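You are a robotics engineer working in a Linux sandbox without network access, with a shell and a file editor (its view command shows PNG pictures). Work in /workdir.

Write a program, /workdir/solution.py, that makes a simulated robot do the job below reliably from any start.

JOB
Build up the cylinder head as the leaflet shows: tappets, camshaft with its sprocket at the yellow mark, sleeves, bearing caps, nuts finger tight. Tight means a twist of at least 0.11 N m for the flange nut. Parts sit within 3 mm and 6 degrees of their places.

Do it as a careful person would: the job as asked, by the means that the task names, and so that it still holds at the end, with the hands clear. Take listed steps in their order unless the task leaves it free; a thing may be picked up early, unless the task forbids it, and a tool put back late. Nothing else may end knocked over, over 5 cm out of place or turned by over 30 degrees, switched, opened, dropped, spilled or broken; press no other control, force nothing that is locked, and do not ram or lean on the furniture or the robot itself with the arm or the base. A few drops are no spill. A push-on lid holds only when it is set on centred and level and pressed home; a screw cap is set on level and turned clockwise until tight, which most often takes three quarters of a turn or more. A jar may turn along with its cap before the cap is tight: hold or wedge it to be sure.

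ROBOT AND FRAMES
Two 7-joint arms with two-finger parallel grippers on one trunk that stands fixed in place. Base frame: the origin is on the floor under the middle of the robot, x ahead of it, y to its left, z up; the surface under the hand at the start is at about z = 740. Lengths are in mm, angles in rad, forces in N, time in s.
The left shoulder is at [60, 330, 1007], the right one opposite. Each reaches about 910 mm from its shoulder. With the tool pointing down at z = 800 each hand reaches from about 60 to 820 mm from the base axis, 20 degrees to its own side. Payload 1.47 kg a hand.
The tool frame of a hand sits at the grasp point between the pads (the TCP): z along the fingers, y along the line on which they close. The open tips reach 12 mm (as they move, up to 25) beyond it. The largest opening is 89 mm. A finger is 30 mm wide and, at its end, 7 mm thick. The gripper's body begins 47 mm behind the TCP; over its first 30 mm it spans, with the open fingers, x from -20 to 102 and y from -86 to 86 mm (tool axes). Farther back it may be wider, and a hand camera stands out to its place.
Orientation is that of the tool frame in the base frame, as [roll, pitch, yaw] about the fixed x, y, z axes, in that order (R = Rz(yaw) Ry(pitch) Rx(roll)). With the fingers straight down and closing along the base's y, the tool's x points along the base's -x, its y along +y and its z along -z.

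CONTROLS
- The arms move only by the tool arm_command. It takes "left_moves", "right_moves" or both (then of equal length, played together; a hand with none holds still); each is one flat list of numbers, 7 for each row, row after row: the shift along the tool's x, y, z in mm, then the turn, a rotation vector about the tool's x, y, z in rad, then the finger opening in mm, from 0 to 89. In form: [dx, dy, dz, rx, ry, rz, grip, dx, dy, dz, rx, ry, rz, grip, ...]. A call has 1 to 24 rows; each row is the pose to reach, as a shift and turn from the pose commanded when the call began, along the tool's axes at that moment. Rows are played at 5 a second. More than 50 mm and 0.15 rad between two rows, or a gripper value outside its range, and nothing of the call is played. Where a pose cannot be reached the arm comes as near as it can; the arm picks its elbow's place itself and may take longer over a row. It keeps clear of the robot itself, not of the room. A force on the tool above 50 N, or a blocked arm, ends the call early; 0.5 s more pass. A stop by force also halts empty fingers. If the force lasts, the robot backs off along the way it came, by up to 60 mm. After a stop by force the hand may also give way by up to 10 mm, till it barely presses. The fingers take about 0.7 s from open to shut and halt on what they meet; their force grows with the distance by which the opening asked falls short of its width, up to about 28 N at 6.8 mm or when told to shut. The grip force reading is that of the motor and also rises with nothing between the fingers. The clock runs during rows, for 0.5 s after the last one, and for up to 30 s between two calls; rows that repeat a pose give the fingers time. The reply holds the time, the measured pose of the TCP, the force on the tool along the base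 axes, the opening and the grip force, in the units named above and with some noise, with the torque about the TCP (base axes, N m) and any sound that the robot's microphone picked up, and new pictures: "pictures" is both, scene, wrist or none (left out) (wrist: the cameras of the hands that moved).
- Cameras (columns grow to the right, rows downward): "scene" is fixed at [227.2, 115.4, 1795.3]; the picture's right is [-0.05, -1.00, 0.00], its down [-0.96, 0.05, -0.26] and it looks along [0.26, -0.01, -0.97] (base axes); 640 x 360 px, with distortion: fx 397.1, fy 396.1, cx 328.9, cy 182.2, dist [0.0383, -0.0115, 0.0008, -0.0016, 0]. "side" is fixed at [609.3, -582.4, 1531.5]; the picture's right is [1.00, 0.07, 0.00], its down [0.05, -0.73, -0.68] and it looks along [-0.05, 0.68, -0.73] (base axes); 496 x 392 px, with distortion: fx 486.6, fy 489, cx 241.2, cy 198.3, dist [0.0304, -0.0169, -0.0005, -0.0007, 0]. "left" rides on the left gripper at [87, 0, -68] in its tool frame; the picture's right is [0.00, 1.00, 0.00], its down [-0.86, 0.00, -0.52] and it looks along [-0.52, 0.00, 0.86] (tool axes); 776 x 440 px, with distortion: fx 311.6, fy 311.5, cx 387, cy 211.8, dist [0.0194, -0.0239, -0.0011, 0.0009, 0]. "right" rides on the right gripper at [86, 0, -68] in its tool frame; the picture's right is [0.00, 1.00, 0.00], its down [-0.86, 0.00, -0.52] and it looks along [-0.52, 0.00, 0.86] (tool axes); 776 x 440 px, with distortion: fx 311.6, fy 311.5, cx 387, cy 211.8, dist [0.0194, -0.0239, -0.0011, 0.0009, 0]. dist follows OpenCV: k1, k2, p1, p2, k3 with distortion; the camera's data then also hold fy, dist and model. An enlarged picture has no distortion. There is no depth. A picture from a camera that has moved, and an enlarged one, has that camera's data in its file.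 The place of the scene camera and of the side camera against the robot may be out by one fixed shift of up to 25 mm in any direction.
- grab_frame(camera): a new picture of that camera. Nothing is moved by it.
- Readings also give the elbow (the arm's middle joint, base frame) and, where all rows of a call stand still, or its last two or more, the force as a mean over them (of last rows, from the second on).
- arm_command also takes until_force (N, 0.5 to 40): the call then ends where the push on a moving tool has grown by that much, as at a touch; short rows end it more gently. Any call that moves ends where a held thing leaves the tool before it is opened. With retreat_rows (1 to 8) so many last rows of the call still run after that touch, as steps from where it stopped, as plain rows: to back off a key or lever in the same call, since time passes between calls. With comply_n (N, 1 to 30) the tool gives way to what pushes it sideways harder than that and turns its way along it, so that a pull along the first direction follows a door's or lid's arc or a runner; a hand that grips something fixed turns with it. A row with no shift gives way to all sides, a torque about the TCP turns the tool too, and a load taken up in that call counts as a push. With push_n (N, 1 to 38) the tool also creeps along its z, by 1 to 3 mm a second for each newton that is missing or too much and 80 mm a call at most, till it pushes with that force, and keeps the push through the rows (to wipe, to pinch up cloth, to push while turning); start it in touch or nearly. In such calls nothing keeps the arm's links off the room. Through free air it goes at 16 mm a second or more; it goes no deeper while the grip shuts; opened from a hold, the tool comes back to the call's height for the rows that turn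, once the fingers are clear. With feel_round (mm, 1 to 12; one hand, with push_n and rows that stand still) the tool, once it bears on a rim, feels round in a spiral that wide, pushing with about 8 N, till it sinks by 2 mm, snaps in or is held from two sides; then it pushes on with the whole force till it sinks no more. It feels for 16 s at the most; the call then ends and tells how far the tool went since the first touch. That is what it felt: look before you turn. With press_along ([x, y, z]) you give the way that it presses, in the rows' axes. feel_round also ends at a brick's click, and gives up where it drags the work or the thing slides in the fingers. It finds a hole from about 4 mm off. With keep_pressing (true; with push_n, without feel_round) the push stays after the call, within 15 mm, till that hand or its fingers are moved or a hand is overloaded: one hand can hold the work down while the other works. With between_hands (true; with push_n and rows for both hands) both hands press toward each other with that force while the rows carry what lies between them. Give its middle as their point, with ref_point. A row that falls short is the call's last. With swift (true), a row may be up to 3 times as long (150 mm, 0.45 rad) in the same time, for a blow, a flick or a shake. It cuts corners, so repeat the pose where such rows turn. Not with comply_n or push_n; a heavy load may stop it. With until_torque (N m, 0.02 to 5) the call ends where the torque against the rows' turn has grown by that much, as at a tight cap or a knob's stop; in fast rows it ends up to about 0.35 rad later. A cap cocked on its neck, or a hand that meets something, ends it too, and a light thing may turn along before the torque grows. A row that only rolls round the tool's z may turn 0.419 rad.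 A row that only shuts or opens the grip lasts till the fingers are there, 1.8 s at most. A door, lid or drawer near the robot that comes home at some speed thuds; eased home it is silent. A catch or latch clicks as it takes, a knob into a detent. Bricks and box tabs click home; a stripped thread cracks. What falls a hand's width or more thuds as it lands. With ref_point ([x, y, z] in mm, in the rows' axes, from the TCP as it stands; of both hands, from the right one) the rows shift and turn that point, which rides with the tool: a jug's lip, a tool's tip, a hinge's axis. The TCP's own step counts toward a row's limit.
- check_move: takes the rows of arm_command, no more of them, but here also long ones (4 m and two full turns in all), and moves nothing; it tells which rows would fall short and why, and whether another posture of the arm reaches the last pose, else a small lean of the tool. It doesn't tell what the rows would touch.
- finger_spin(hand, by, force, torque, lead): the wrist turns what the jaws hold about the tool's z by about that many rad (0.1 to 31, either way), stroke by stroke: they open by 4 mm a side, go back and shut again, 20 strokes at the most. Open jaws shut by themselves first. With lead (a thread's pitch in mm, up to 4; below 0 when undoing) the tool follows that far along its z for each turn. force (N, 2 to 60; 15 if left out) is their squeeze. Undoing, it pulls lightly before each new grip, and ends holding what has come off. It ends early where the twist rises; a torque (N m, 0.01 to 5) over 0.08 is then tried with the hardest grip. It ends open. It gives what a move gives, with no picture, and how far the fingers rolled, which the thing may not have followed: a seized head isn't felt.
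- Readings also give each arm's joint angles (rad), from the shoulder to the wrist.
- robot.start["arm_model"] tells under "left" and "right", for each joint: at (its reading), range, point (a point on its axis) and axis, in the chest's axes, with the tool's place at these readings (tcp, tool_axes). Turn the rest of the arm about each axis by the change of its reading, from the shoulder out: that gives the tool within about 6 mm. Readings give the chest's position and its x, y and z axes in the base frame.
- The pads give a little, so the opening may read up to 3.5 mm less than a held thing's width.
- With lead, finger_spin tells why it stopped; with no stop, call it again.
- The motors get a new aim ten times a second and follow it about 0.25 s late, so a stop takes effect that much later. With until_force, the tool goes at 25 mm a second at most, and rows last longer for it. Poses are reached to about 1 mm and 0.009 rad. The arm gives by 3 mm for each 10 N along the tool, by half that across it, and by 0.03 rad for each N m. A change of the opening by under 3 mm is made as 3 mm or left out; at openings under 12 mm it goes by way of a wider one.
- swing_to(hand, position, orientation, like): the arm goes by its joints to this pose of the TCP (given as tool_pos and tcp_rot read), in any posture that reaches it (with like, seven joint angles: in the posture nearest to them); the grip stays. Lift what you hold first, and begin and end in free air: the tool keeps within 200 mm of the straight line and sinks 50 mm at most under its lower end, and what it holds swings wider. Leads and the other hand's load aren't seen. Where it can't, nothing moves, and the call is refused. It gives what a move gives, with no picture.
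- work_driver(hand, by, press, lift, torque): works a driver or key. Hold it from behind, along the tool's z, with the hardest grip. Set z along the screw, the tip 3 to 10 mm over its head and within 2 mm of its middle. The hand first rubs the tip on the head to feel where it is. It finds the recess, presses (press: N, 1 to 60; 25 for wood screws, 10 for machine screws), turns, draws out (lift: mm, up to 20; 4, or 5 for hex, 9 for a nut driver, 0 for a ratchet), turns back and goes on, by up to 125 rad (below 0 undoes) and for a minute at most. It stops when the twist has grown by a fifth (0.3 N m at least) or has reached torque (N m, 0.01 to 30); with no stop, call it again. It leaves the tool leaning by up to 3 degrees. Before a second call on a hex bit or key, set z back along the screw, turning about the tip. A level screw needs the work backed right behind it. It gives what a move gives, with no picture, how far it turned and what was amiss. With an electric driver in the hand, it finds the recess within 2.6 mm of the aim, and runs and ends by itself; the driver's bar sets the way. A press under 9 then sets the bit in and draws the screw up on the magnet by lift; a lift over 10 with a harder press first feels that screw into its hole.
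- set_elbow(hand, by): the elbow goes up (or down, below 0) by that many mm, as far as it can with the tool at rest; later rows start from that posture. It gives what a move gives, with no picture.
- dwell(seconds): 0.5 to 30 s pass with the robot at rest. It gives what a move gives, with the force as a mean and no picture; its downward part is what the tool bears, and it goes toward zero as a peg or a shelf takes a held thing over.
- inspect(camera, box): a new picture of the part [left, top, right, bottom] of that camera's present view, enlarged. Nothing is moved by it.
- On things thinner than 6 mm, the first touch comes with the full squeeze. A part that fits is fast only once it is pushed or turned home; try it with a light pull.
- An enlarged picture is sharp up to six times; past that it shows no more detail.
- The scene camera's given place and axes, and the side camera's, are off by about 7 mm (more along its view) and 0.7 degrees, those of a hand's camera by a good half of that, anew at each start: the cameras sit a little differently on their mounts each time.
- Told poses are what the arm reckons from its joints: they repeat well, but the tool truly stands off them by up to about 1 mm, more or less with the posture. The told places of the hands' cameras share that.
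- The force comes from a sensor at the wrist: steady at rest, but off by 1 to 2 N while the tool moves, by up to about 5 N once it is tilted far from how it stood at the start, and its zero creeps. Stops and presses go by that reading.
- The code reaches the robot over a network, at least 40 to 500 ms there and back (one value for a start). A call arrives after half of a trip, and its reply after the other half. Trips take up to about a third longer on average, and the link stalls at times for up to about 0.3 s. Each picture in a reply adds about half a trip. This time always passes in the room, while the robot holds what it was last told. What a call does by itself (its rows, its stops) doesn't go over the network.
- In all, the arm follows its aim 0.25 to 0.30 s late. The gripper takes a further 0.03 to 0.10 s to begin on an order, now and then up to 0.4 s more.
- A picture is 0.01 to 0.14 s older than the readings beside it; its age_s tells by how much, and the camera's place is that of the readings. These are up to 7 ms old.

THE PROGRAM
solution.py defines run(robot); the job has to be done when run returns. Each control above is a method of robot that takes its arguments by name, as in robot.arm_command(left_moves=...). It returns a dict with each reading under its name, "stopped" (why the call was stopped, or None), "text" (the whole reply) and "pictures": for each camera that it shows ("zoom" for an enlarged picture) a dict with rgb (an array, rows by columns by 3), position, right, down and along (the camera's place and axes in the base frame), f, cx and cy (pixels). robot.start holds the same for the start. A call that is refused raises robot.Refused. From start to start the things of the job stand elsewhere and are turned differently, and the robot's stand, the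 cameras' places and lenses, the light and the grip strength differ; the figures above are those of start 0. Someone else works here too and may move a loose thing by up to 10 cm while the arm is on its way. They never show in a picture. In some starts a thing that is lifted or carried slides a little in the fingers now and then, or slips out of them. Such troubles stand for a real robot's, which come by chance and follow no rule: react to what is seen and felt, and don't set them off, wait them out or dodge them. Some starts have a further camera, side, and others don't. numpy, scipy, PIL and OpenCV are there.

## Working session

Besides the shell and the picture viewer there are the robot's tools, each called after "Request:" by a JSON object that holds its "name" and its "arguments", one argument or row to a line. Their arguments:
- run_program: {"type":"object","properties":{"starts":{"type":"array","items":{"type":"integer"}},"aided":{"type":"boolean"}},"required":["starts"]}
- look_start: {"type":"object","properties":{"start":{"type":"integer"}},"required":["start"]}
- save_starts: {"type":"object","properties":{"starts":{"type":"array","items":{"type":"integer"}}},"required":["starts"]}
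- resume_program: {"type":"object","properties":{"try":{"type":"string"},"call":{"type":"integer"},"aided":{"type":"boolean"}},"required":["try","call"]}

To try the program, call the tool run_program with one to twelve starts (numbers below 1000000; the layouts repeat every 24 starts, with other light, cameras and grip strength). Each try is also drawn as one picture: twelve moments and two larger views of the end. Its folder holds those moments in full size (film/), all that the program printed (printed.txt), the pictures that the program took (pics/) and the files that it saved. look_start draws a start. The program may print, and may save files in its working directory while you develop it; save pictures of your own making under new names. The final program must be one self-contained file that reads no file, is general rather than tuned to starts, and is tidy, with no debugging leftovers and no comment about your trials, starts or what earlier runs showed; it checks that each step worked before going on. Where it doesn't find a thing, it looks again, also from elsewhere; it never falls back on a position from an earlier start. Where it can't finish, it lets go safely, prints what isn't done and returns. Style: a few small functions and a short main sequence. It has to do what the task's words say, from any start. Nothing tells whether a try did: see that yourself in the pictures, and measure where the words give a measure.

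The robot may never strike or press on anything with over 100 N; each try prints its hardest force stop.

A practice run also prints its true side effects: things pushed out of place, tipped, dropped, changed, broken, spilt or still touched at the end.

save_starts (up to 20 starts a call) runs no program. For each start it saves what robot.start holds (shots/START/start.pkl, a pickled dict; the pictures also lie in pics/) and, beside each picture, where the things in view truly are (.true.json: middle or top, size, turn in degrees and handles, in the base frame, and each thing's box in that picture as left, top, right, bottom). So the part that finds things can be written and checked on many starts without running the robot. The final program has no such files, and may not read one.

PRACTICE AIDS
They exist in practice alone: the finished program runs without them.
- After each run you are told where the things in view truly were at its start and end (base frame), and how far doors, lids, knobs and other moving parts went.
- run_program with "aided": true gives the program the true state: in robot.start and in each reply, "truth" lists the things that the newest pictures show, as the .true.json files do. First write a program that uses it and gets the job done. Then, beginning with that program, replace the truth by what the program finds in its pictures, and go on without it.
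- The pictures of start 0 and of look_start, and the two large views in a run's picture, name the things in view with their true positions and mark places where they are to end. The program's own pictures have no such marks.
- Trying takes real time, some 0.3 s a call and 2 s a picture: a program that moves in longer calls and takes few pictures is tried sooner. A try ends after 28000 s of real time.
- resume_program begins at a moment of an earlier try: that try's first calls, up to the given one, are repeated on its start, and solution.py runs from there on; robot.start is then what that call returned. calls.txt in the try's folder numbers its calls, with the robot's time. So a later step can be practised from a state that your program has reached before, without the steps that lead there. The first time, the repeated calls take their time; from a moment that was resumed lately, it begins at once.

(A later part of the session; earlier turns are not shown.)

```bash
cd /workdir && ls src w runs && wc -l src/*
```

```text
runs:
003_start0
004_start0
005_start14
006_start14
007_start20
007_start22
008_start0
008_start1
008_start10
008_start2
008_start3
008_start4
008_start5
008_start6
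008_start7
008_start8
008_start9
009_start1
009_start12
009_start17
009_start5
010_start0
011_start0
012_start0
013_start0
014_start0
015_start0
016_start0
017_start0
018_start0
019_start0
020_start0
021_start0
022_start0
023_start0
024_start1
024_start10
024_start14
024_start2
024_start3
024_start4
024_start5
024_start7
025_start11
025_start18
025_start6
025_start8
026_start0

src:
a_geometry.py
b_vision.py
c_hand.py
d_parts.py
dbg_gather.py
dbg_survey.py
e_plan.py
f_work.py
g_main.py
zdebug.txt

w:
a.png
a.txt
b.png
bahead.py
ed.py
headpos.py
kin.py
layouts.py
lib0.py
m.png
m2.py
m3.py
m4.py
meas.py
mont.py
o1.txt
o2.txt
plan1.py
plan2.py
plan3.py
plan_a.txt
presslog.py
seat_test.py
t1.py
t2.py
t3.py
t4.py
t5.py
t6.py
t7.py
t8.py
t9.py
t_fall.py
vv.py
x1.py
x2.py
x3.py
x4.py
x5.py
x_tip.py
  307 src/a_geometry.py
  142 src/b_vision.py
  202 src/c_hand.py
  132 src/d_parts.py
   16 src/dbg_gather.py
   22 src/dbg_survey.py
  232 src/e_plan.py
  251 src/f_work.py
   35 src/g_main.py
  111 src/zdebug.txt
 1450 total
```

```bash
cd /workdir && cat src/a_geometry.py src/b_vision.py
```

```text
"""Build up the cylinder head: tappets, camshaft, sleeves, bearing caps, nuts.

Poses are 4x4 matrices in the base frame, lengths mm, angles rad. The head's own
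frame has x towards the yellow mark, y towards the leaflet and z up from the bench.
"""
import itertools
from dataclasses import dataclass, field, replace
from functools import lru_cache

import cv2
import numpy as np
from numpy.linalg import inv, norm
from scipy.ndimage import find_objects, label, map_coordinates, maximum_filter
from scipy.optimize import least_squares
from scipy.spatial.transform import Rotation

BENCH = 740.0
QUARTER = np.pi / 2
ALL_ROUND = np.radians(np.arange(0, 360, 10))


class Trouble(Exception):
    """A step did not work."""


# ---------------------------------------------------------------- geometry

def frame(x=0.0, y=0.0, z=0.0, yaw=0.0, pitch=0.0, roll=0.0):
    (sr, sp, sy), (cr, cp, cy) = np.sin([roll, pitch, yaw]), np.cos([roll, pitch, yaw])
    return np.array([[cy * cp, cy * sp * sr - sy * cr, cy * sp * cr + sy * sr, x],
                     [sy * cp, sy * sp * sr + cy * cr, sy * sp * cr - cy * sr, y],
                     [-sp, cp * sr, cp * cr, z], [0, 0, 0, 1]])


def from_twist(twist):
    """The pose for a shift and a rotation vector."""
    pose = frame(*twist[:3])
    pose[:3, :3] = Rotation.from_rotvec(twist[3:]).as_matrix()
    return pose


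def to_twist(pose):
    return np.r_[pose[:3, 3], Rotation.from_matrix(pose[:3, :3]).as_rotvec()]


def apply(pose, points):
    return np.asarray(points, float) @ pose[:3, :3].T + pose[:3, 3]


def raised(pose, by):
    return frame(z=by) @ pose


def spun(pose, turn, about=None):
    """The pose turned about the upright through a point, or through its own origin."""
    pivot = frame(*(pose[:3, 3] if about is None else about))
    return pivot @ frame(yaw=turn) @ inv(pivot) @ pose


def heading(pose):
    return np.arctan2(pose[1, 0], pose[0, 0])


def apart(a, b):
    return norm(a[:3, 3] - b[:3, 3])


def unit(vectors):
    return vectors / (norm(vectors, axis=-1, keepdims=True) + 1e-9)


def outline(corners, spacing):
    """Points along a closed polygon, each followed by the direction of its side."""
    rows = []
    for a, b in zip(corners, np.roll(corners, -1, axis=0)):
        count = int(np.ceil(norm(b - a) / spacing - 1e-6))
        rows += [np.r_[a + (b - a) * (k + 0.5) / count, unit(b - a)] for k in range(count)]
    return np.array(rows)


def ring(radius, z, x=0.0, y=0.0, sides=32, spacing=9.0):
    angles = np.arange(sides) * 2 * np.pi / sides
    return outline(np.c_[x + radius * np.cos(angles), y + radius * np.sin(angles), np.full(sides, z)], spacing)


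@dataclass
class Solid:
    """A box about the origin of `pose` whose four edges along z are rounded."""
    pose: np.ndarray
    half: tuple
    radius: float = 0.0

    def moved(self, pose):
        return Solid(pose @ self.pose, self.half, self.radius)

    def rim(self, z, spacing):
        corners = []
        for k, signs in enumerate([(1, 1), (-1, 1), (-1, -1), (1, -1)]):
            centre = (np.array(self.half[:2]) - self.radius) * signs
            for angle in np.linspace(k, k + 1, 9) * QUARTER:
                corners.append([*(centre + self.radius * np.array([np.cos(angle), np.sin(angle)])), z])
        rows = outline(np.array(corners), spacing)
        return np.c_[apply(self.pose, rows[:, :3]), rows[:, 3:] @ self.pose[:3, :3].T]

    def flanks(self, eye, spacing):
        """The two lines that bound a cylinder as seen from `eye`."""
        x, y, _ = apply(inv(self.pose), eye)
        spread = np.arccos(min(1.0, self.radius / (np.hypot(x, y) + 1e-9)))
        heights = np.arange(spacing / 2 - self.half[2], self.half[2], spacing)
        points = [[self.radius * np.cos(a), self.radius * np.sin(a), z]
                  for a in np.arctan2(y, x) + np.array([-spread, spread]) for z in heights]
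        return np.c_[apply(self.pose, points), np.tile(self.pose[:3, 2], (len(points), 1))]

    def skin(self, spacing):
        axes = [np.linspace(-h, h, 1 + int(np.ceil(2 * h / spacing))) for h in self.half]
        points = np.array(list(itertools.product(*axes)))
        return apply(self.pose, points[(np.abs(points) >= np.array(self.half) - 1e-6).any(1)])


def block(x0, x1, y0, y1, z0, z1, radius=0.0):
    half = abs(x1 - x0) / 2, abs(y1 - y0) / 2, abs(z1 - z0) / 2
    return Solid(frame((x0 + x1) / 2, (y0 + y1) / 2, (z0 + z1) / 2), half, radius)


def post(radius, z0, z1, x=0.0, y=0.0):
    return Solid(frame(x, y, (z0 + z1) / 2), (radius, radius, (z1 - z0) / 2), radius)


def rod(radius, x0, x1, y=0.0, z=0.0):
    return Solid(frame((x0 + x1) / 2, y, z, pitch=QUARTER), (radius, radius, (x1 - x0) / 2), radius)


def distance_to(solids):
    """A function that gives each point's distance from the nearest solid, negative inside."""
    poses = np.array([inv(s.pose) for s in solids])
    halves = np.array([s.half for s in solids])[:, :, None]
    radii = np.array([s.radius for s in solids])[:, None]

    def distance(points):
        x, y, z = (np.abs(poses[:, :3, :3] @ points.T + poses[:, :3, 3:]) - halves).transpose(1, 0, 2)
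        return corner(corner(x + radii, y + radii) - radii, z).min(0)

    def corner(a, b):
        return np.hypot(np.maximum(a, 0), np.maximum(b, 0)) + np.minimum(np.maximum(a, b), 0)

    return distance


@dataclass(eq=False)
class Shape:
    """What a part looks like: its body, its sharp edges, the height of its main face and the turns that change its look."""
    name: str
    solids: list
    edges: np.ndarray
    face: float
    cylinders: list = field(default_factory=list)
    turns: tuple = (0.0,)

    def middle(self, pose):
        return apply(pose, [0, 0, self.face / 2])

    def laid(self, pose, place):
        """The pose, shifted so that the part rests on the place."""
        return frame(*place - np.r_[self.middle(pose)[:2], apply(pose, self.edges[:, :3])[:, 2].min()]) @ pose

    def placed(self, pose):
        return [solid.moved(pose) for solid in self.solids]

    def visible(self, pose, eye, blockers=()):
        """The edge points that can be seen from `eye`, and the edges' directions there."""
        local_eye = apply(inv(pose), eye)
        rows = np.vstack([self.edges] + [c.flanks(local_eye, 2.0) for c in self.cylinders])
        points, directions = apply(pose, rows[:, :3]), rows[:, 3:] @ pose[:3, :3].T
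        distance = distance_to(self.placed(pose) + list(blockers))
        rays, length = unit(eye - points), norm(eye - points, axis=1) - 30
        travelled, clear = np.full(len(points), 1.0), np.ones(len(points), bool)
        for step in range(16):
            going = clear & (travelled < length)
            room = distance(points[going] + rays[going] * travelled[going, None])
            clear[going] = room > -0.25
            travelled[going] += np.maximum(room, 1.0 + step / 2)
        return points[clear], directions[clear]


# ---------------------------------------------------------------- the parts

BORES = {-119: 14.0, -81: 16.5, -19: 16.5, 19: 14.0, 81: 14.0, 119: 16.5}   # x: tappet radius
TOWERS = (-50, 50)
STUD_Y = 26
BORE_RIM, TOWER_TOP, STUD_TOP = 76.0, 109.7, 139.0


def head_shape():
    body = block(-148, 148, -57.5, 57.5, 6, 66)
    solids, edges = [block(-171, 171, -72, 72, 0, 6), body], [body.rim(body.half[2], 3.0)]
    for x, radius in BORES.items():
        solids.append(post(radius + 3.5, 60, BORE_RIM, x))
        edges += [ring(radius + 3.5, BORE_RIM, x), ring(radius + 1.25, BORE_RIM, x)]
    for x in TOWERS:
        tower = block(x - 9.75, x + 9.75, -35.75, 35.75, 60, TOWER_TOP, 9.75)
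        top = tower.rim(tower.half[2], 2.0)
        solids.append(tower)
        edges += [top[np.abs(top[:, 1]) > 14], ring(6.65, TOWER_TOP, x, -STUD_Y)]
        for y in (-STUD_Y, STUD_Y):
            solids += [post(4, TOWER_TOP, STUD_TOP - 2, x, y), post(3, STUD_TOP - 2, STUD_TOP, x, y)]
            edges.append(ring(3, STUD_TOP, x, y))
    return Shape("head", solids, np.vstack(edges), BORE_RIM)


def tappet_shape(name, radius):
    """Closed at the top and hollow from below."""
    body = post(radius, 0, 28)
    edges = [ring(radius - 0.2, 27.6, sides=64), ring(radius, 1), ring(radius - 2, 0, sides=64)]
    return Shape(name, [body], np.vstack(edges), 28, [body])


def sleeve_shape():
    body = post(6, 0, 16)
    return Shape("sleeve", [body], np.vstack([ring(r, z) for r in (4.3, 6) for z in (0, 16)]), 16, [body])


def cap_shape():
    """The arrow and the wide hole are at -y, as on the head."""
    body = block(-9.85, 9.85, -35.85, 35.85, 0, 20, 9.85)
    arrow = outline(np.array([[0, -8.5, 20.3], [6, 3.5, 20.3], [-6, 3.5, 20.3]]), 1.5)
    foot = body.rim(-10, 4.0)
    edges = [body.rim(10, 2.0), foot[np.abs(foot[:, 1]) > 14], arrow]
    edges += [ring(radius, z, y=y) for radius, y in ((6.7, -STUD_Y), (4.75, STUD_Y)) for z in (0, 20)]
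    notches = rod(12, -9.85, 9.85, z=-0.6)
    edges += [rim[rim[:, 2] > 0] for rim in (notches.rim(-9.85, 2.0), notches.rim(9.85, 2.0))]
    ends = [post(9.85, 0, 20, y=y) for y in (-STUD_Y, STUD_Y)]
    return Shape("bearing cap", [body], np.vstack(edges), 20, ends, np.radians(np.arange(0, 360, 6)))


def nut_shape():
    """Two flats face along y."""
    edges = [ring(7.5, 11.5, sides=6, spacing=0.8), ring(4.3, 11.5), ring(9, 2), ring(9, 0), ring(4.3, 0)]
    return Shape("nut", [post(9, 0, 2), post(6.9, 2, 11.5)], np.vstack(edges), 11.5, turns=np.radians([0, 15, 30, 45]))


def lobe_outline(x, angle):
    """A base circle and a smaller nose circle, `angle` from +y towards +z, joined by their tangents."""
    normals = np.array([[0, np.cos(a), np.sin(a)] for a in np.arange(40) * np.pi / 20])
    nose = 12 * np.array([0, np.cos(angle), np.sin(angle)])
    return outline(np.where((normals @ nose + 7 > 13)[:, None], nose + 7 * normals, 13 * normals) + [x, 0, 0], 2.5)


def camshaft_shape():
    """The axis is x, with the origin midway between the journals and the sprocket at +x."""
    cylinders = [rod(10.3, -135, 155)] + [rod(12, x - 11, x + 11) for x in TOWERS]
    solids = cylinders + [rod(15.5, 36, 39), rod(15.5, 61, 64), rod(25, 155, 162)]
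    edges = [s.rim(end * s.half[2], 9.0) for s in solids for end in (-1, 1)]
    for x, angle in zip(BORES, np.radians([266, 26, 146, 26, 146, 266])):
        solids = solids + [rod(13, x - 6, x + 6), rod(7, x - 6, x + 6, 12 * np.cos(angle), 12 * np.sin(angle))]
        edges += [lobe_outline(x - 6, angle), lobe_outline(x + 6, angle)]
    return Shape("camshaft", solids, np.vstack(edges), 0, cylinders, np.radians(np.arange(0, 360, 3)))


HEAD, CAMSHAFT, SLEEVE, CAP, NUT = head_shape(), camshaft_shape(), sleeve_shape(), cap_shape(), nut_shape()
SMALL_TAPPET, LARGE_TAPPET = tappet_shape("small tappet", 14.0), tappet_shape("large tappet", 16.5)


@dataclass(eq=False)
class Part:
    shape: Shape
    pose: np.ndarray

    @property
    def solids(self):
        return self.shape.placed(self.pose)

    @property
    def middle(self):
        return self.shape.middle(self.pose)

    @property
    def upright(self):
        return self.pose[2, 2] > 0.9


SEATS = [   # in the head's frame and in the leaflet's order; of the tappets, the cramped ones come first
    *(Part(SMALL_TAPPET if BORES[x] < 15 else LARGE_TAPPET, frame(x, 0, 61)) for x in (19, -19, 81, -81, -119, 119)),
    Part(CAMSHAFT, frame(0, 0, 110)),
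    *(Part(SLEEVE, frame(x, -STUD_Y, 105)) for x in TOWERS),
    *(Part(CAP, frame(x, 0, 111)) for x in TOWERS),
    *(Part(NUT, frame(x, y, 131)) for y in (STUD_Y, -STUD_Y) for x in TOWERS),
]


def tip_length(gap):
    """How far the finger tips stand out beyond the TCP; they swing on 55 mm links."""
    return np.sqrt(55 ** 2 - (gap / 2 - 9) ** 2) - 30


def finger_solids(gap):
    tip, solids = tip_length(gap), []
    for side in (-1, 1):
        for width, thickness, near, far in (15, 7, 0, 45), (8, 13, 11, 30), (14, 20, 27, 60), (8, 31, 38, 60):
            solids.append(block(-width, width, side * gap / 2, side * (gap / 2 + thickness), tip - far, tip - near))
    return solids


def body_solids(gap):
    """The finger links, the gripper's housing with the box on its back, and the camera."""
    links = 52 + 0.45 * gap
    return [block(-8, 8, -links, links, -80, -32), block(-22, 28, -52, 52, -85, -47), block(-37, 38, -52, 52, -200, -85),
            block(-56, -28, -17, 17, -125, -86), block(70, 110, -25, 25, -110, -55)]

# ---------------------------------------------------------------- vision

class View:
    """One picture of a hand camera. `told` is the camera's pose as reported, `pose` as corrected."""

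    def __init__(self, picture, correction):
        self.rgb = cv2.GaussianBlur(picture["rgb"].astype(np.float32), (0, 0), 0.8)
        self.told = frame(*picture["position"])
        self.told[:3, :3] = Rotation.from_matrix(np.c_[picture["right"], picture["down"], picture["along"]]).as_matrix()
        self.pose = self.told @ correction
        self.eye = self.pose[:3, 3]
        self.focal = np.array([picture["f"], picture.get("fy", picture["f"])])
        self.centre = np.array([picture["cx"], picture["cy"]])
        self.size = np.array(self.rgb.shape[1::-1])
        self.lens = np.zeros(5) if picture.get("dist") is None else picture["dist"]
        self.fingers = []

    def project(self, points, pose=None):
        local = apply(inv(self.pose if pose is None else pose), points)
        x, y = np.clip(local[:, :2] / np.maximum(local[:, 2:], 1.0), -1.5, 1.5).T
        k1, k2, p1, p2, k3 = self.lens
        r2 = x * x + y * y
        bulge = 1 + r2 * (k1 + r2 * (k2 + r2 * k3))
        bent = np.c_[x * bulge + 2 * p1 * x * y + p2 * (r2 + 2 * x * x), y * bulge + 2 * p2 * x * y + p1 * (r2 + 2 * y * y)]
        return bent * self.focal + self.centre

    def inside(self, pixels, margin=4):
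        return ((pixels > margin) & (pixels < self.size - 1 - margin)).all(-1)

    def pixel_size(self, point):
        return apply(inv(self.pose), point)[2] / self.focal[0]

    def colours(self, pixels):
        return np.stack([map_coordinates(self.rgb[..., c], [pixels[..., 1], pixels[..., 0]], order=1, mode="nearest")
                         for c in range(3)], -1)

    def from_above(self, centre, half, step):
        """The level square about `centre` as if seen from straight above (columns x, rows y)."""
        ticks = np.arange(-int(half / step), int(half / step) + 1) * step
        x, y = np.meshgrid(ticks, ticks)
        pixels = self.project(centre + np.c_[x.ravel(), y.ravel(), np.zeros(x.size)]).reshape(*x.shape, 2)
        blur = step / self.pixel_size(centre) / 2
        rgb = cv2.GaussianBlur(self.rgb, (0, 0), blur) if blur > 0.7 else self.rgb
        return cv2.remap(rgb, pixels.astype(np.float32), None, cv2.INTER_LINEAR), self.inside(pixels), ticks

    def covered(self, solids, centre, ticks, margin=0):
        """Which cells of such a square the solids hide."""
        step, mask = ticks[1] - ticks[0], np.zeros((len(ticks),) * 2, np.uint8)
        for solid in solids:
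            rays = solid.skin(1000) - self.eye
            points = self.eye + rays * (centre[2] - self.eye[2]) / np.minimum(rays[:, 2:], -5)
            cells = np.round(((points - centre)[:, :2] - ticks[0]) / step).astype(np.int32)
            cv2.fillConvexPoly(mask, cv2.convexHull(cells), 1)
        return cv2.dilate(mask, np.ones((1 + 2 * int(margin / step),) * 2, np.uint8)) > 0


def edge_field(rgb):
    """Edge directions as doubled-angle vectors, of length near 1 at a clear edge in brightness and colour."""
    total = 0
    for layer, contrast in (rgb.mean(2), 6.0), (rgb[..., 0] - rgb[..., 2], 6.0):
        dx, dy = (cv2.Sobel(layer, cv2.CV_32F, *order) / 8 for order in ((1, 0), (0, 1)))
        total = total + np.array([dx * dx - dy * dy, 2 * dx * dy]) / (dx * dx + dy * dy + contrast ** 2) / 2
    return total


def search(view, shape, guess, half, turns=(0.0,), step=None, count=1, blockers=()):
    """Slide and turn the shape's edges over the picture, up to `half` from `guess`; the best poses."""
    centre = np.r_[shape.middle(guess)[:2], apply(guess, [0, 0, shape.face])[2]]
    radius = norm(shape.edges[:, :3] - [0, 0, shape.face], axis=1).max() * 1.2
    step = max(step or radius / 120, view.pixel_size(centre))
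    rgb, valid, ticks = view.from_above(centre, half + radius, step)
    edges = edge_field(rgb) * cv2.erode(valid.astype(np.uint8), None)
    reach = int(radius / step)
    best, best_turn = np.full(valid.shape, -1.0), np.zeros(valid.shape)
    for turn in turns:
        points, directions = shape.visible(spun(guess, turn, centre), view.eye, blockers)
        start, end = (view.eye + (p - view.eye) * (centre[2] - view.eye[2]) / (p[:, 2:] - view.eye[2])
                      for p in (points, points + directions / 10))
        angle = 2 * np.arctan2(*(end - start)[:, 1::-1].T)
        cells = np.clip(np.round((start - centre)[:, :2] / step).astype(int) + reach, 0, 2 * reach)
        score = np.zeros(valid.shape)
        for layer, weights in zip(edges, (-np.cos(angle), -np.sin(angle))):
            kernel = np.zeros((2 * reach + 1,) * 2, np.float32)
            np.add.at(kernel, (cells[:, 1], cells[:, 0]), weights / max(len(points), 1))
            score += cv2.filter2D(layer.astype(np.float32), -1, kernel, borderType=cv2.BORDER_CONSTANT)
        best_turn[score > best] = turn
        best = np.maximum(best, score)
    best[~valid | (np.maximum(*np.meshgrid(abs(ticks), abs(ticks))) > half)] = -1
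    rows, columns = np.nonzero((best == maximum_filter(best, max(3, int(10 / step)))) & (best > 0.1))
    order = np.argsort(-best[rows, columns])[:count]
    return [frame(ticks[c], ticks[r]) @ spun(guess, best_turn[r, c], centre) for r, c in zip(rows[order], columns[order])]


def edge_offsets(view, pixels, normals, span):
    """How far along its normal the clearest near edge lies from each pixel; nan where there is none."""
    steps = np.arange(-span - 1, span + 1.01, 0.5)
    line = pixels[:, None] + normals[:, None] * steps[:, None]
    along = normals[:, None, ::-1] * [1, -1]
    profile = np.mean([view.colours(line + k * along) for k in (-1.5, 0, 1.5)], 0)
    slope = norm(profile[:, 2:] - profile[:, :-2], axis=2)
    before, here, after = slope[:, :-2], slope[:, 1:-1], slope[:, 2:]
    peaks = (here >= before) & (here > after) & (here > 4.0)
    merit = peaks * here / (here + 12.0) * np.exp(-(steps[2:-2] / span) ** 2)
    pick = np.arange(len(pixels)), merit.argmax(1)
    exact = (before[pick] - after[pick]) / np.minimum(before[pick] - 2 * here[pick] + after[pick], -1e-6) / 4
    return np.where(peaks[pick], steps[2:-2][pick[1]] + exact, np.nan)


FREE = np.array([5, 5, 5, 0.1, 0.1, 0.1])   # how far a fit may shift (mm) and turn (rad) a shape


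def refine(view, shape, guess, slack, span=1.5, blockers=(), axes=None):
    """Fit the shape's edges to the picture, with `slack` along and about `axes` (its own if left out).

    Gives the pose and the share of the edges that were found."""
    axes = guess if axes is None else axes
    twist, pixel = np.zeros(6), view.pixel_size(guess[:3, 3])
    points, directions = shape.visible(guess, view.eye, view.fingers + list(blockers))
    shown = view.inside(view.project(points)) & (norm(np.cross(directions, unit(points - view.eye)), axis=1) > 0.3)
    points, directions = points[shown], directions[shown]
    if len(points) < 20:
        return guess, 0.0
    along = unit(view.project(points + directions / 10) - view.project(points))
    normals, local = along[:, ::-1] * [-1, 1], apply(inv(axes), points)

    def pixels_at(twist):
        return view.project(apply(axes @ from_twist(twist * slack), local))

    for width in np.geomspace(max(span / pixel, 2.5), 2.0, 5):
        pixels = pixels_at(twist)
        offsets = edge_offsets(view, pixels, normals, width)
        found = np.isfinite(offsets)
        jacobian = np.stack([((pixels_at(twist + d) - pixels) * normals).sum(1) / 0.01 for d in np.eye(6) * 0.01], 1)[found]
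        change = np.zeros(6)
        for _ in range(5):
            weights = 0.2 / (1 + ((offsets[found] - jacobian @ change) / (width / 3)) ** 2)
            change = np.linalg.solve(jacobian.T * weights @ jacobian + np.eye(6), jacobian.T * weights @ offsets[found] - twist)
        twist += change
    offsets = edge_offsets(view, pixels_at(twist), normals, 3.0 + 0.3 / pixel)
    return axes @ from_twist(twist * slack) @ inv(axes) @ guess, float(np.mean(np.abs(offsets) < 0.7 + 0.15 / pixel))
```

```bash
cd /workdir && cat src/c_hand.py src/d_parts.py
```

```text
# ---------------------------------------------------------------- the arms

CLEAR, CRUISE = 918.0, 955.0   # TCP heights at which the fingers, and all that they may hold, are above the studs


def attitude(yaw, lean=0.0, roll=0.0):
    """Fingers down with the camera towards `yaw`, tips swung that way by `lean` and sideways by `roll`."""
    return frame(yaw=yaw, pitch=-lean, roll=np.pi + roll)


def angles_of(pose):
    """A tool's roll, pitch and yaw, counted from fingers straight down."""
    return np.array([np.arctan2(-pose[2, 1], -pose[2, 2]), np.arcsin(-pose[2, 0]), heading(pose)])


def line(start, goal, step):
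    """Poses at most `step` apart on the straight way to `goal`."""
    turn = angles_of(goal) - angles_of(start)
    count = 1 + int(max(apart(start, goal) / step, norm(turn) / 0.13))
    return [frame(*start[:3, 3] + share * (goal - start)[:3, 3], *(angles_of(start) + share * turn)[::-1]) @ attitude(0)
            for share in np.arange(1, count + 1) / count]


class Hand:
    """One arm with its gripper and camera."""

    def __init__(self, robot, side):
        self.robot, self.side = robot, side
        self.note(robot.start)
        self.outward = 1 if side == "left" else -1
        self.shoulder = np.array(robot.start["chest position"]) + [60, 330 * self.outward, 0]
        self.aim, self.grip = self.pose, 89.0   # what the arm and the fingers were last told
        self.correction = np.eye(4)
        self.lens = View(robot.start["pictures"][side], self.correction)
        self.mount = inv(self.pose) @ self.lens.told
        self.rest = frame(300, 400 * self.outward, 1120) @ attitude(0)
        self.head = None

    def reading(self, name):
        return np.array(self.reply[f"{self.side}_{name}"])

    def note(self, reply):
        self.reply = reply
        self.pose = frame(*self.reading("tool_pos"), *self.reading("tcp_rot")[::-1])
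        self.gap = float(self.reading("finger_gap"))

    def bearing(self, pose):
        return np.arctan2(*(pose[:3, 3] - self.shoulder)[1::-1])

    def comfort(self, pose):
        """Room left (as mm) before the arm is stretched, folded up, straight in the wrist or wound up."""
        axis = pose[:3, 2]
        flange = pose[:3, 3] - 247 * axis - self.shoulder
        outward = unit(flange - axis * (flange @ axis))
        wrist = flange - 76 * outward
        span, level = norm(wrist), norm(wrist[:2])
        slope = np.arctan2(wrist[2], level) - np.arccos(np.clip((span ** 2 + 34700) / (702.4 * span), -1, 1)) - 0.22
        forearm = np.r_[np.cos(slope) * wrist[:2] / level, np.sin(slope)]
        yaw = heading(pose)
        return min(644 - span, level - 200, 150 * (forearm @ outward - 0.3), 500 * (-0.45 - axis[2]),
                   100 * (2.5 - max(abs(yaw), abs(yaw - self.bearing(pose)))))

    def within_reach(self, pose):
        """The pose, moved towards or away from the shoulder as far as the arm needs."""
        way = np.r_[unit((pose[:3, 3] - self.shoulder)[:2]), 0]
        shifted = [frame(*way * by) @ pose for by in sorted(range(-300, 301, 5), key=abs)]
        return next((p for p in shifted if self.comfort(p) > 5), pose)

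    def play(self, poses, grips=None, **options):
        """One row for each pose; tells whether the call was stopped."""
        back, grips = inv(self.aim), grips or [self.grip] * len(poses)
        rows = [float(v) for pose, grip in zip(poses, grips) for v in (*to_twist(back @ pose), grip)]
        self.note(self.robot.arm_command(**{f"{self.side}_moves": rows}, **options))
        stopped = self.reply["stopped"] is not None
        self.aim, self.grip = self.pose if stopped or "push_n" in options else poses[-1], grips[-1]
        return stopped

    def move(self, *goals, step=45.0):
        """Go straight from pose to pose through free air."""
        path = [pose for start, goal in zip((self.aim, *goals), goals) for pose in line(start, goal, step)]
        for first in range(0, len(path), 24):
            if self.play(path[first:first + 24]):
                raise Trouble(f"the {self.side} arm was {self.reply['stopped']}")
        lag = to_twist(inv(self.aim) @ self.pose)
        self.aim = self.aim @ from_twist(lag if norm(lag[:3]) > 1.5 else 0.35 * lag)

    def feel(self, goal, force=6.0, step=2.5):
        """Go slowly to the pose; tells whether something was met on the way."""
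        path = line(self.aim, goal, step)
        return any(self.play(path[first:first + 24], until_force=force) for first in range(0, len(path), 24))

    def feel_round(self):
        """Circle under a light push until what is held sinks into its seat."""
        self.play([self.aim] * 2, push_n=10.0, feel_round=3.0, press_along=(-self.aim[2, :3]).tolist())

    def bear_down(self, force, floor):
        """Push straight down in small steps, easing off any side load, but no lower than `floor`."""
        for _ in range(20):
            load = self.reading("wrist_force")
            step = frame(*0.25 * load[:2], -min(4.0, 0.6 * (force - load[2]) + 0.5))
            if load[2] > force - 1 or self.pose[2, 3] < floor or self.play([step @ self.aim] * 2):
                return

    def set_grip(self, gap):
        self.play([self.aim], [max(0.0, gap)])

    def settle(self, goal):
        """Go to the pose and take out what the arm falls short by."""
        self.move(goal, step=20.0)
        if apart(self.pose, goal) > 0.9:
            self.play([goal] * 2)
        if apart(self.pose, goal) > 3:
            raise Trouble(f"the {self.side} arm fell short")

    def way_up(self, pose):
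        clear = raised(pose, max(0.0, CLEAR - pose[2, 3]))
        return [clear, self.within_reach(raised(clear, max(0.0, CRUISE - clear[2, 3])))]

    def travel(self, goal, step=45.0):
        """Go up, across and down to the pose."""
        self.move(*self.way_up(self.pose), *self.way_up(goal)[::-1], goal, step=step)

    def swing_to_rest(self):
        """Take a fresh posture, elbow up and wrist unwound."""
        swivel = -self.outward * float(self.bearing(self.rest))
        self.note(self.robot.swing_to(hand=self.side, position=self.rest[:3, 3].tolist(), orientation=[np.pi, 0.0, 0.0],
                                      like=[swivel, -0.7, 0.0, 2.2, 0.0, 1.6, swivel]))
        self.aim = self.pose

    def park(self):
        if apart(self.pose, self.rest) > 10:
            self.travel(self.rest)
            self.swing_to_rest()

    def look(self, at=None, width=None):
        """A picture, enlarged to about `width` mm around the point `at` if that is given."""
        if at is None:
            picture = self.robot.grab_frame(camera=self.side)["pictures"][self.side]
        else:
            self.lens.pose = self.pose @ self.mount @ self.correction
            size = self.lens.size
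            half = size * np.clip(width / self.lens.pixel_size(at) / size[0], 1 / 6, 0.9) / 2
            centre = np.clip(self.lens.project([at])[0], half, size - half)
            box = [int(v) for v in (*(centre - half), *(centre + half))]
            picture = self.robot.inspect(camera=self.side, box=box)["pictures"]["zoom"]
        view = View(picture, self.correction)
        self.pose = view.told @ inv(self.mount)
        view.fingers = [solid.moved(self.pose) for solid in finger_solids(self.gap)]
        return view

    def camera_over(self, point, height, yaw=0.0, lean=0.54):
        """The tool pose, within reach, that has the camera `height` above the point."""
        turned = attitude(yaw, lean)
        return self.within_reach(frame(*point + [0, 0, height] - (turned @ self.mount)[:3, 3]) @ turned)


# ---------------------------------------------------------------- finding the head

def fit_head(hand, guess, play):
    """The head's pose as one enlarged picture shows it; `play` is how far off the guess may be."""
    view = hand.look(apply(guess, [0, 0, 100]), 360)
    starts = [pose for by in (-8, 0, 8) for pose in search(view, HEAD, raised(guess, by), play, np.radians([-2, -1, 0, 1, 2]))]
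    fits = [refine(view, HEAD, refine(view, HEAD, pose, FREE, 3.0)[0], FREE) for pose in starts]
    return view, *max(fits + [(guess, 0.0)], key=lambda fit: fit[1])


def find_head(hand):
    for x, y in (520, 40), (400, 40), (560, 200), (400, 200):
        hand.move(hand.camera_over(np.array([x, y * hand.outward, BENCH]), 470))
        view = hand.look()
        for pose in search(view, HEAD, frame(x + 60, 0, BENCH, -QUARTER), 330, np.radians(np.arange(-30, 31, 2)), count=3):
            pose = search(view, HEAD, pose, 30, np.radians([-2, -1, 0, 1, 2]))[0]
            _, pose, score = fit_head(hand, pose, 20)
            if score > 0.5:
                return frame(*pose[:2, 3], BENCH, heading(pose))
    raise Trouble("the cylinder head was not found")


def calibrate(hand, guess):
    """See the head from several sides; find where it stands and how the camera really sits on the hand."""
    sightings = []
    for turn, lean, ahead in (0.0, 0.1, 60), (-1.1, 0.5, 0), (0.0, 0.7, -40), (1.1, 0.5, 0):
        yaw = hand.bearing(guess) * 0.7 + turn
        hand.move(hand.camera_over(apply(guess, [0, ahead, 0]), 370, yaw, lean))
        view, pose, score = fit_head(hand, guess, 20)
        if score > 0.5:
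            points = HEAD.visible(pose, view.eye, view.fingers)[0][::5]
            points = points[view.inside(view.project(points))]
            sightings.append((view, apply(inv(pose), points), view.project(points), view.pixel_size(pose[:3, 3])))
    if len(sightings) < 3:
        raise Trouble(f"the {hand.side} camera did not see the head well")

    def misfit(values):
        head, correction = guess @ frame(*values[:4]), from_twist(values[4:])
        errors = [(view.project(apply(head, points), view.told @ correction) - pixels).ravel() * size / np.sqrt(len(points))
                  for view, points, pixels, size in sightings]
        return np.concatenate(errors + [[(head[2, 3] - BENCH) * 0.3], values[4:7] * 0.03, values[7:] * 20])

    values = least_squares(misfit, np.zeros(10), x_scale=[1, 1, 1, 0.01, 1, 1, 1, 0.01, 0.01, 0.01]).x
    hand.head, hand.correction = guess @ frame(*values[:4]), from_twist(values[4:])


# ---------------------------------------------------------------- finding the loose parts

ON_ITS_SIDE, ON_ITS_HEAD = frame(pitch=QUARTER), frame(pitch=np.pi)
FALLEN = {CAP: [ON_ITS_SIDE, ON_ITS_HEAD, inv(ON_ITS_SIDE)], NUT: [frame(roll=1.83), ON_ITS_HEAD], SLEEVE: [ON_ITS_SIDE],
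          SMALL_TAPPET: [ON_ITS_SIDE, ON_ITS_HEAD], LARGE_TAPPET: [ON_ITS_SIDE, ON_ITS_HEAD]}   # how a part can come to rest
LOOKOUTS = [(-140, -230), (-240, 0), (140, -230), (240, 0), (0, -300), (300, -160), (-300, -160), (100, 120), (-100, 120)]
CAMSHAFT_REST = [block(-75, 75, -28, 28, -34, -26)] + [block(x - 8, x + 8, -28, 28, -34, 0) for x in TOWERS]


class Cell:
    """The two hands and all that is known about the bench. Mounted parts are in the head's frame."""

    def __init__(self, robot):
        self.hands = [Hand(robot, side) for side in ("left", "right")]
        self.head, self.loose, self.mounted, self.rest, self.free_places = None, [], [], [], []

    def misses(self, shape):
        return sum(part.shape is shape for part in self.loose + self.mounted) < sum(seat.shape is shape for seat in SEATS)

    def lost(self):
        """The shapes of the parts that may have fallen."""
        return [shape for shape in FALLEN if self.free_places and self.misses(shape)]

    def built(self, head):
        return [solid for part in self.mounted for solid in part.shape.placed(head @ part.pose)]

    def solids(self, without=None):
        loose = [solid for part in self.loose if part is not without for solid in part.solids]
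        return HEAD.placed(self.head) + self.built(self.head) + self.rest + loose

    def clear_for(self, hand):
        for other in self.hands:
            if other is not hand:
                other.park()
        return hand


def unlike_wood(rgb, valid):
    """Which cells show bare wood, and which differ clearly from the wood around them."""
    warmth = np.log((rgb[..., 0] + 5) / (rgb[..., 2] + 5))
    warm = valid & (warmth > 0.2)
    usual = np.median(warmth[warm])
    wood = (valid & (abs(warmth - usual) < 0.55 * usual) & (rgb[..., 0] > 0.5 * np.median(rgb[warm, 0]))).astype(np.float32)
    ground = cv2.GaussianBlur(rgb * wood[..., None], (0, 0), 10) / (cv2.GaussianBlur(wood, (0, 0), 10)[..., None] + 1e-6)
    ratio = np.log((rgb + 10) / (ground + 10))
    return wood > 0, valid & ((abs(ratio).max(2) > 0.5) | (abs(ratio[..., 0] - ratio[..., 2]) > 0.55 * usual))


def islands(odd, wood, least):
    """The boxes of the small odd patches that have at least this share of wood around them."""
    patches, _ = label(cv2.morphologyEx(odd.astype(np.uint8), cv2.MORPH_CLOSE, None))
    for number, box in enumerate(find_objects(patches), 1):
        patch = (patches == number).astype(np.uint8)
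        if patch.sum() > 20 and all(0 < side.start and side.stop < min(len(odd), side.start + 80) for side in box):
            shore = cv2.dilate(patch, None, iterations=7) > cv2.dilate(patch, None, iterations=2)
            if wood[shore].mean() > least:
                yield box


def is_brass(view, pose):
    wall = apply(pose, np.vstack([ring(5.2, z)[:, :3] for z in (11, 16)]))
    red, _, blue = view.colours(view.project(wall)).T + 5
    return np.median(red / blue) > 1.6


def locate(view, shape, guess, play, turns=(0.0,), count=1):
    """Fits of a part that rests near `guess`, as (pose, score), the best first."""
    poses = search(view, shape, guess, play, turns, count=count, blockers=view.fingers)
    poses += [pose @ frame(yaw=np.pi) for pose in poses if shape is CAP]
    slack = np.array([5, 5, 0, 0, 0, 0 if len(shape.turns) == 1 and abs(guess[2, 2]) > 0.9 else 0.2])
    return sorted((refine(view, shape, pose, slack, axes=frame(*shape.middle(pose))) for pose in poses), key=lambda fit: -fit[1])


def identify(hand, cell, point, size):
    """Enlarge a spot on the bench and note the parts that are there."""
    view, fits = hand.look(point, 2 * size + 70), []
    guesses = [(shape, np.eye(4), shape.turns) for shape in FALLEN if shape is not CAP or size > 50]
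    for shape, rest, turns in guesses + [(shape, rest, ALL_ROUND) for shape in cell.lost() for rest in FALLEN[shape]]:
        for pose, score in locate(view, shape, shape.laid(rest, np.r_[point[:2], BENCH]), size / 2 + 8, turns, 2):
            DEBUG("    ident", shape.name, shape.middle(pose).round(), pose[:3, 2].round(1), "%.2f" % score, len(shape.visible(pose, view.eye)[0])) if score > 0.4 and cell.lost() else 0
            if score > 0.5 and (shape not in (NUT, SLEEVE) or is_brass(view, pose) == (shape is SLEEVE)):
                fits.append((score ** 2 * len(shape.visible(pose, view.eye)[0]), Part(shape, pose)))
    for _, part in sorted(fits, key=lambda fit: -fit[0]):
        if distance_to(cell.solids())(part.middle[None])[0] > 5:
            cell.loose.append(part)


def take_stock(hand, cell, around, half):
    """Forget the parts that have gone from around this point, and add those that are new there."""
    view = hand.look()
    centre = np.r_[around[:2], BENCH + 10]
    rgb, valid, ticks = view.from_above(centre, half, 1.5)
    valid &= ~view.covered(view.fingers + HEAD.placed(cell.head) + cell.built(cell.head), centre, ticks, 4)
    wood, odd = unlike_wood(rgb, valid)
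    for part in list(cell.loose):
        place = view.covered(part.solids, centre, ticks)
        if place.sum() > 50 and valid[place].mean() > 0.9 and odd[place].mean() < 0.1 and apart(part.pose, frame(*centre)) < half - 40:
            cell.loose.remove(part)
    known = view.covered(cell.solids(), centre, ticks, 6)
    for rows, columns in islands(odd & ~known, wood & ~known, 0.25 if cell.lost() else 0.62):
        size = max(np.ptp(ticks[rows]), np.ptp(ticks[columns]))
        identify(hand, cell, centre + [ticks[columns].mean(), ticks[rows].mean(), 0], size)


def find_camshaft(hand, cell):
    view = hand.look()
    guess = frame(*view.eye[:2], BENCH + 34, heading(cell.head))
    for pose in search(view, CAMSHAFT, guess, 220, CAMSHAFT.turns, 2.0, 2, view.fingers):
        near = hand.look(pose[:3, 3], 380)
        for pose, score in locate(near, CAMSHAFT, pose, 25, np.radians([-2, -1, 0, 1, 2])):
            if score > 0.4:
                cell.loose.append(Part(CAMSHAFT, pose))
                cell.rest = [solid.moved(pose) for solid in CAMSHAFT_REST]
                return


def survey(cell, x, y):
    """Look straight down on this place, given in the head's frame."""
    hand = cell.clear_for(cell.hands[int(x > 0)])
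    hand.travel(hand.camera_over(apply(cell.head, [x, y, 0]), 340))
    if cell.misses(CAMSHAFT):
        find_camshaft(hand, cell)
    take_stock(hand, cell, (hand.pose @ hand.mount)[:3, 3], 300)


def candidates(cell, shape):
    """The loose parts of this shape; while one is missing, look from one place after another."""
    for lookout in LOOKOUTS:
        if cell.misses(shape):
            survey(cell, *lookout)
    return [part for part in cell.loose if part.shape is shape]
```

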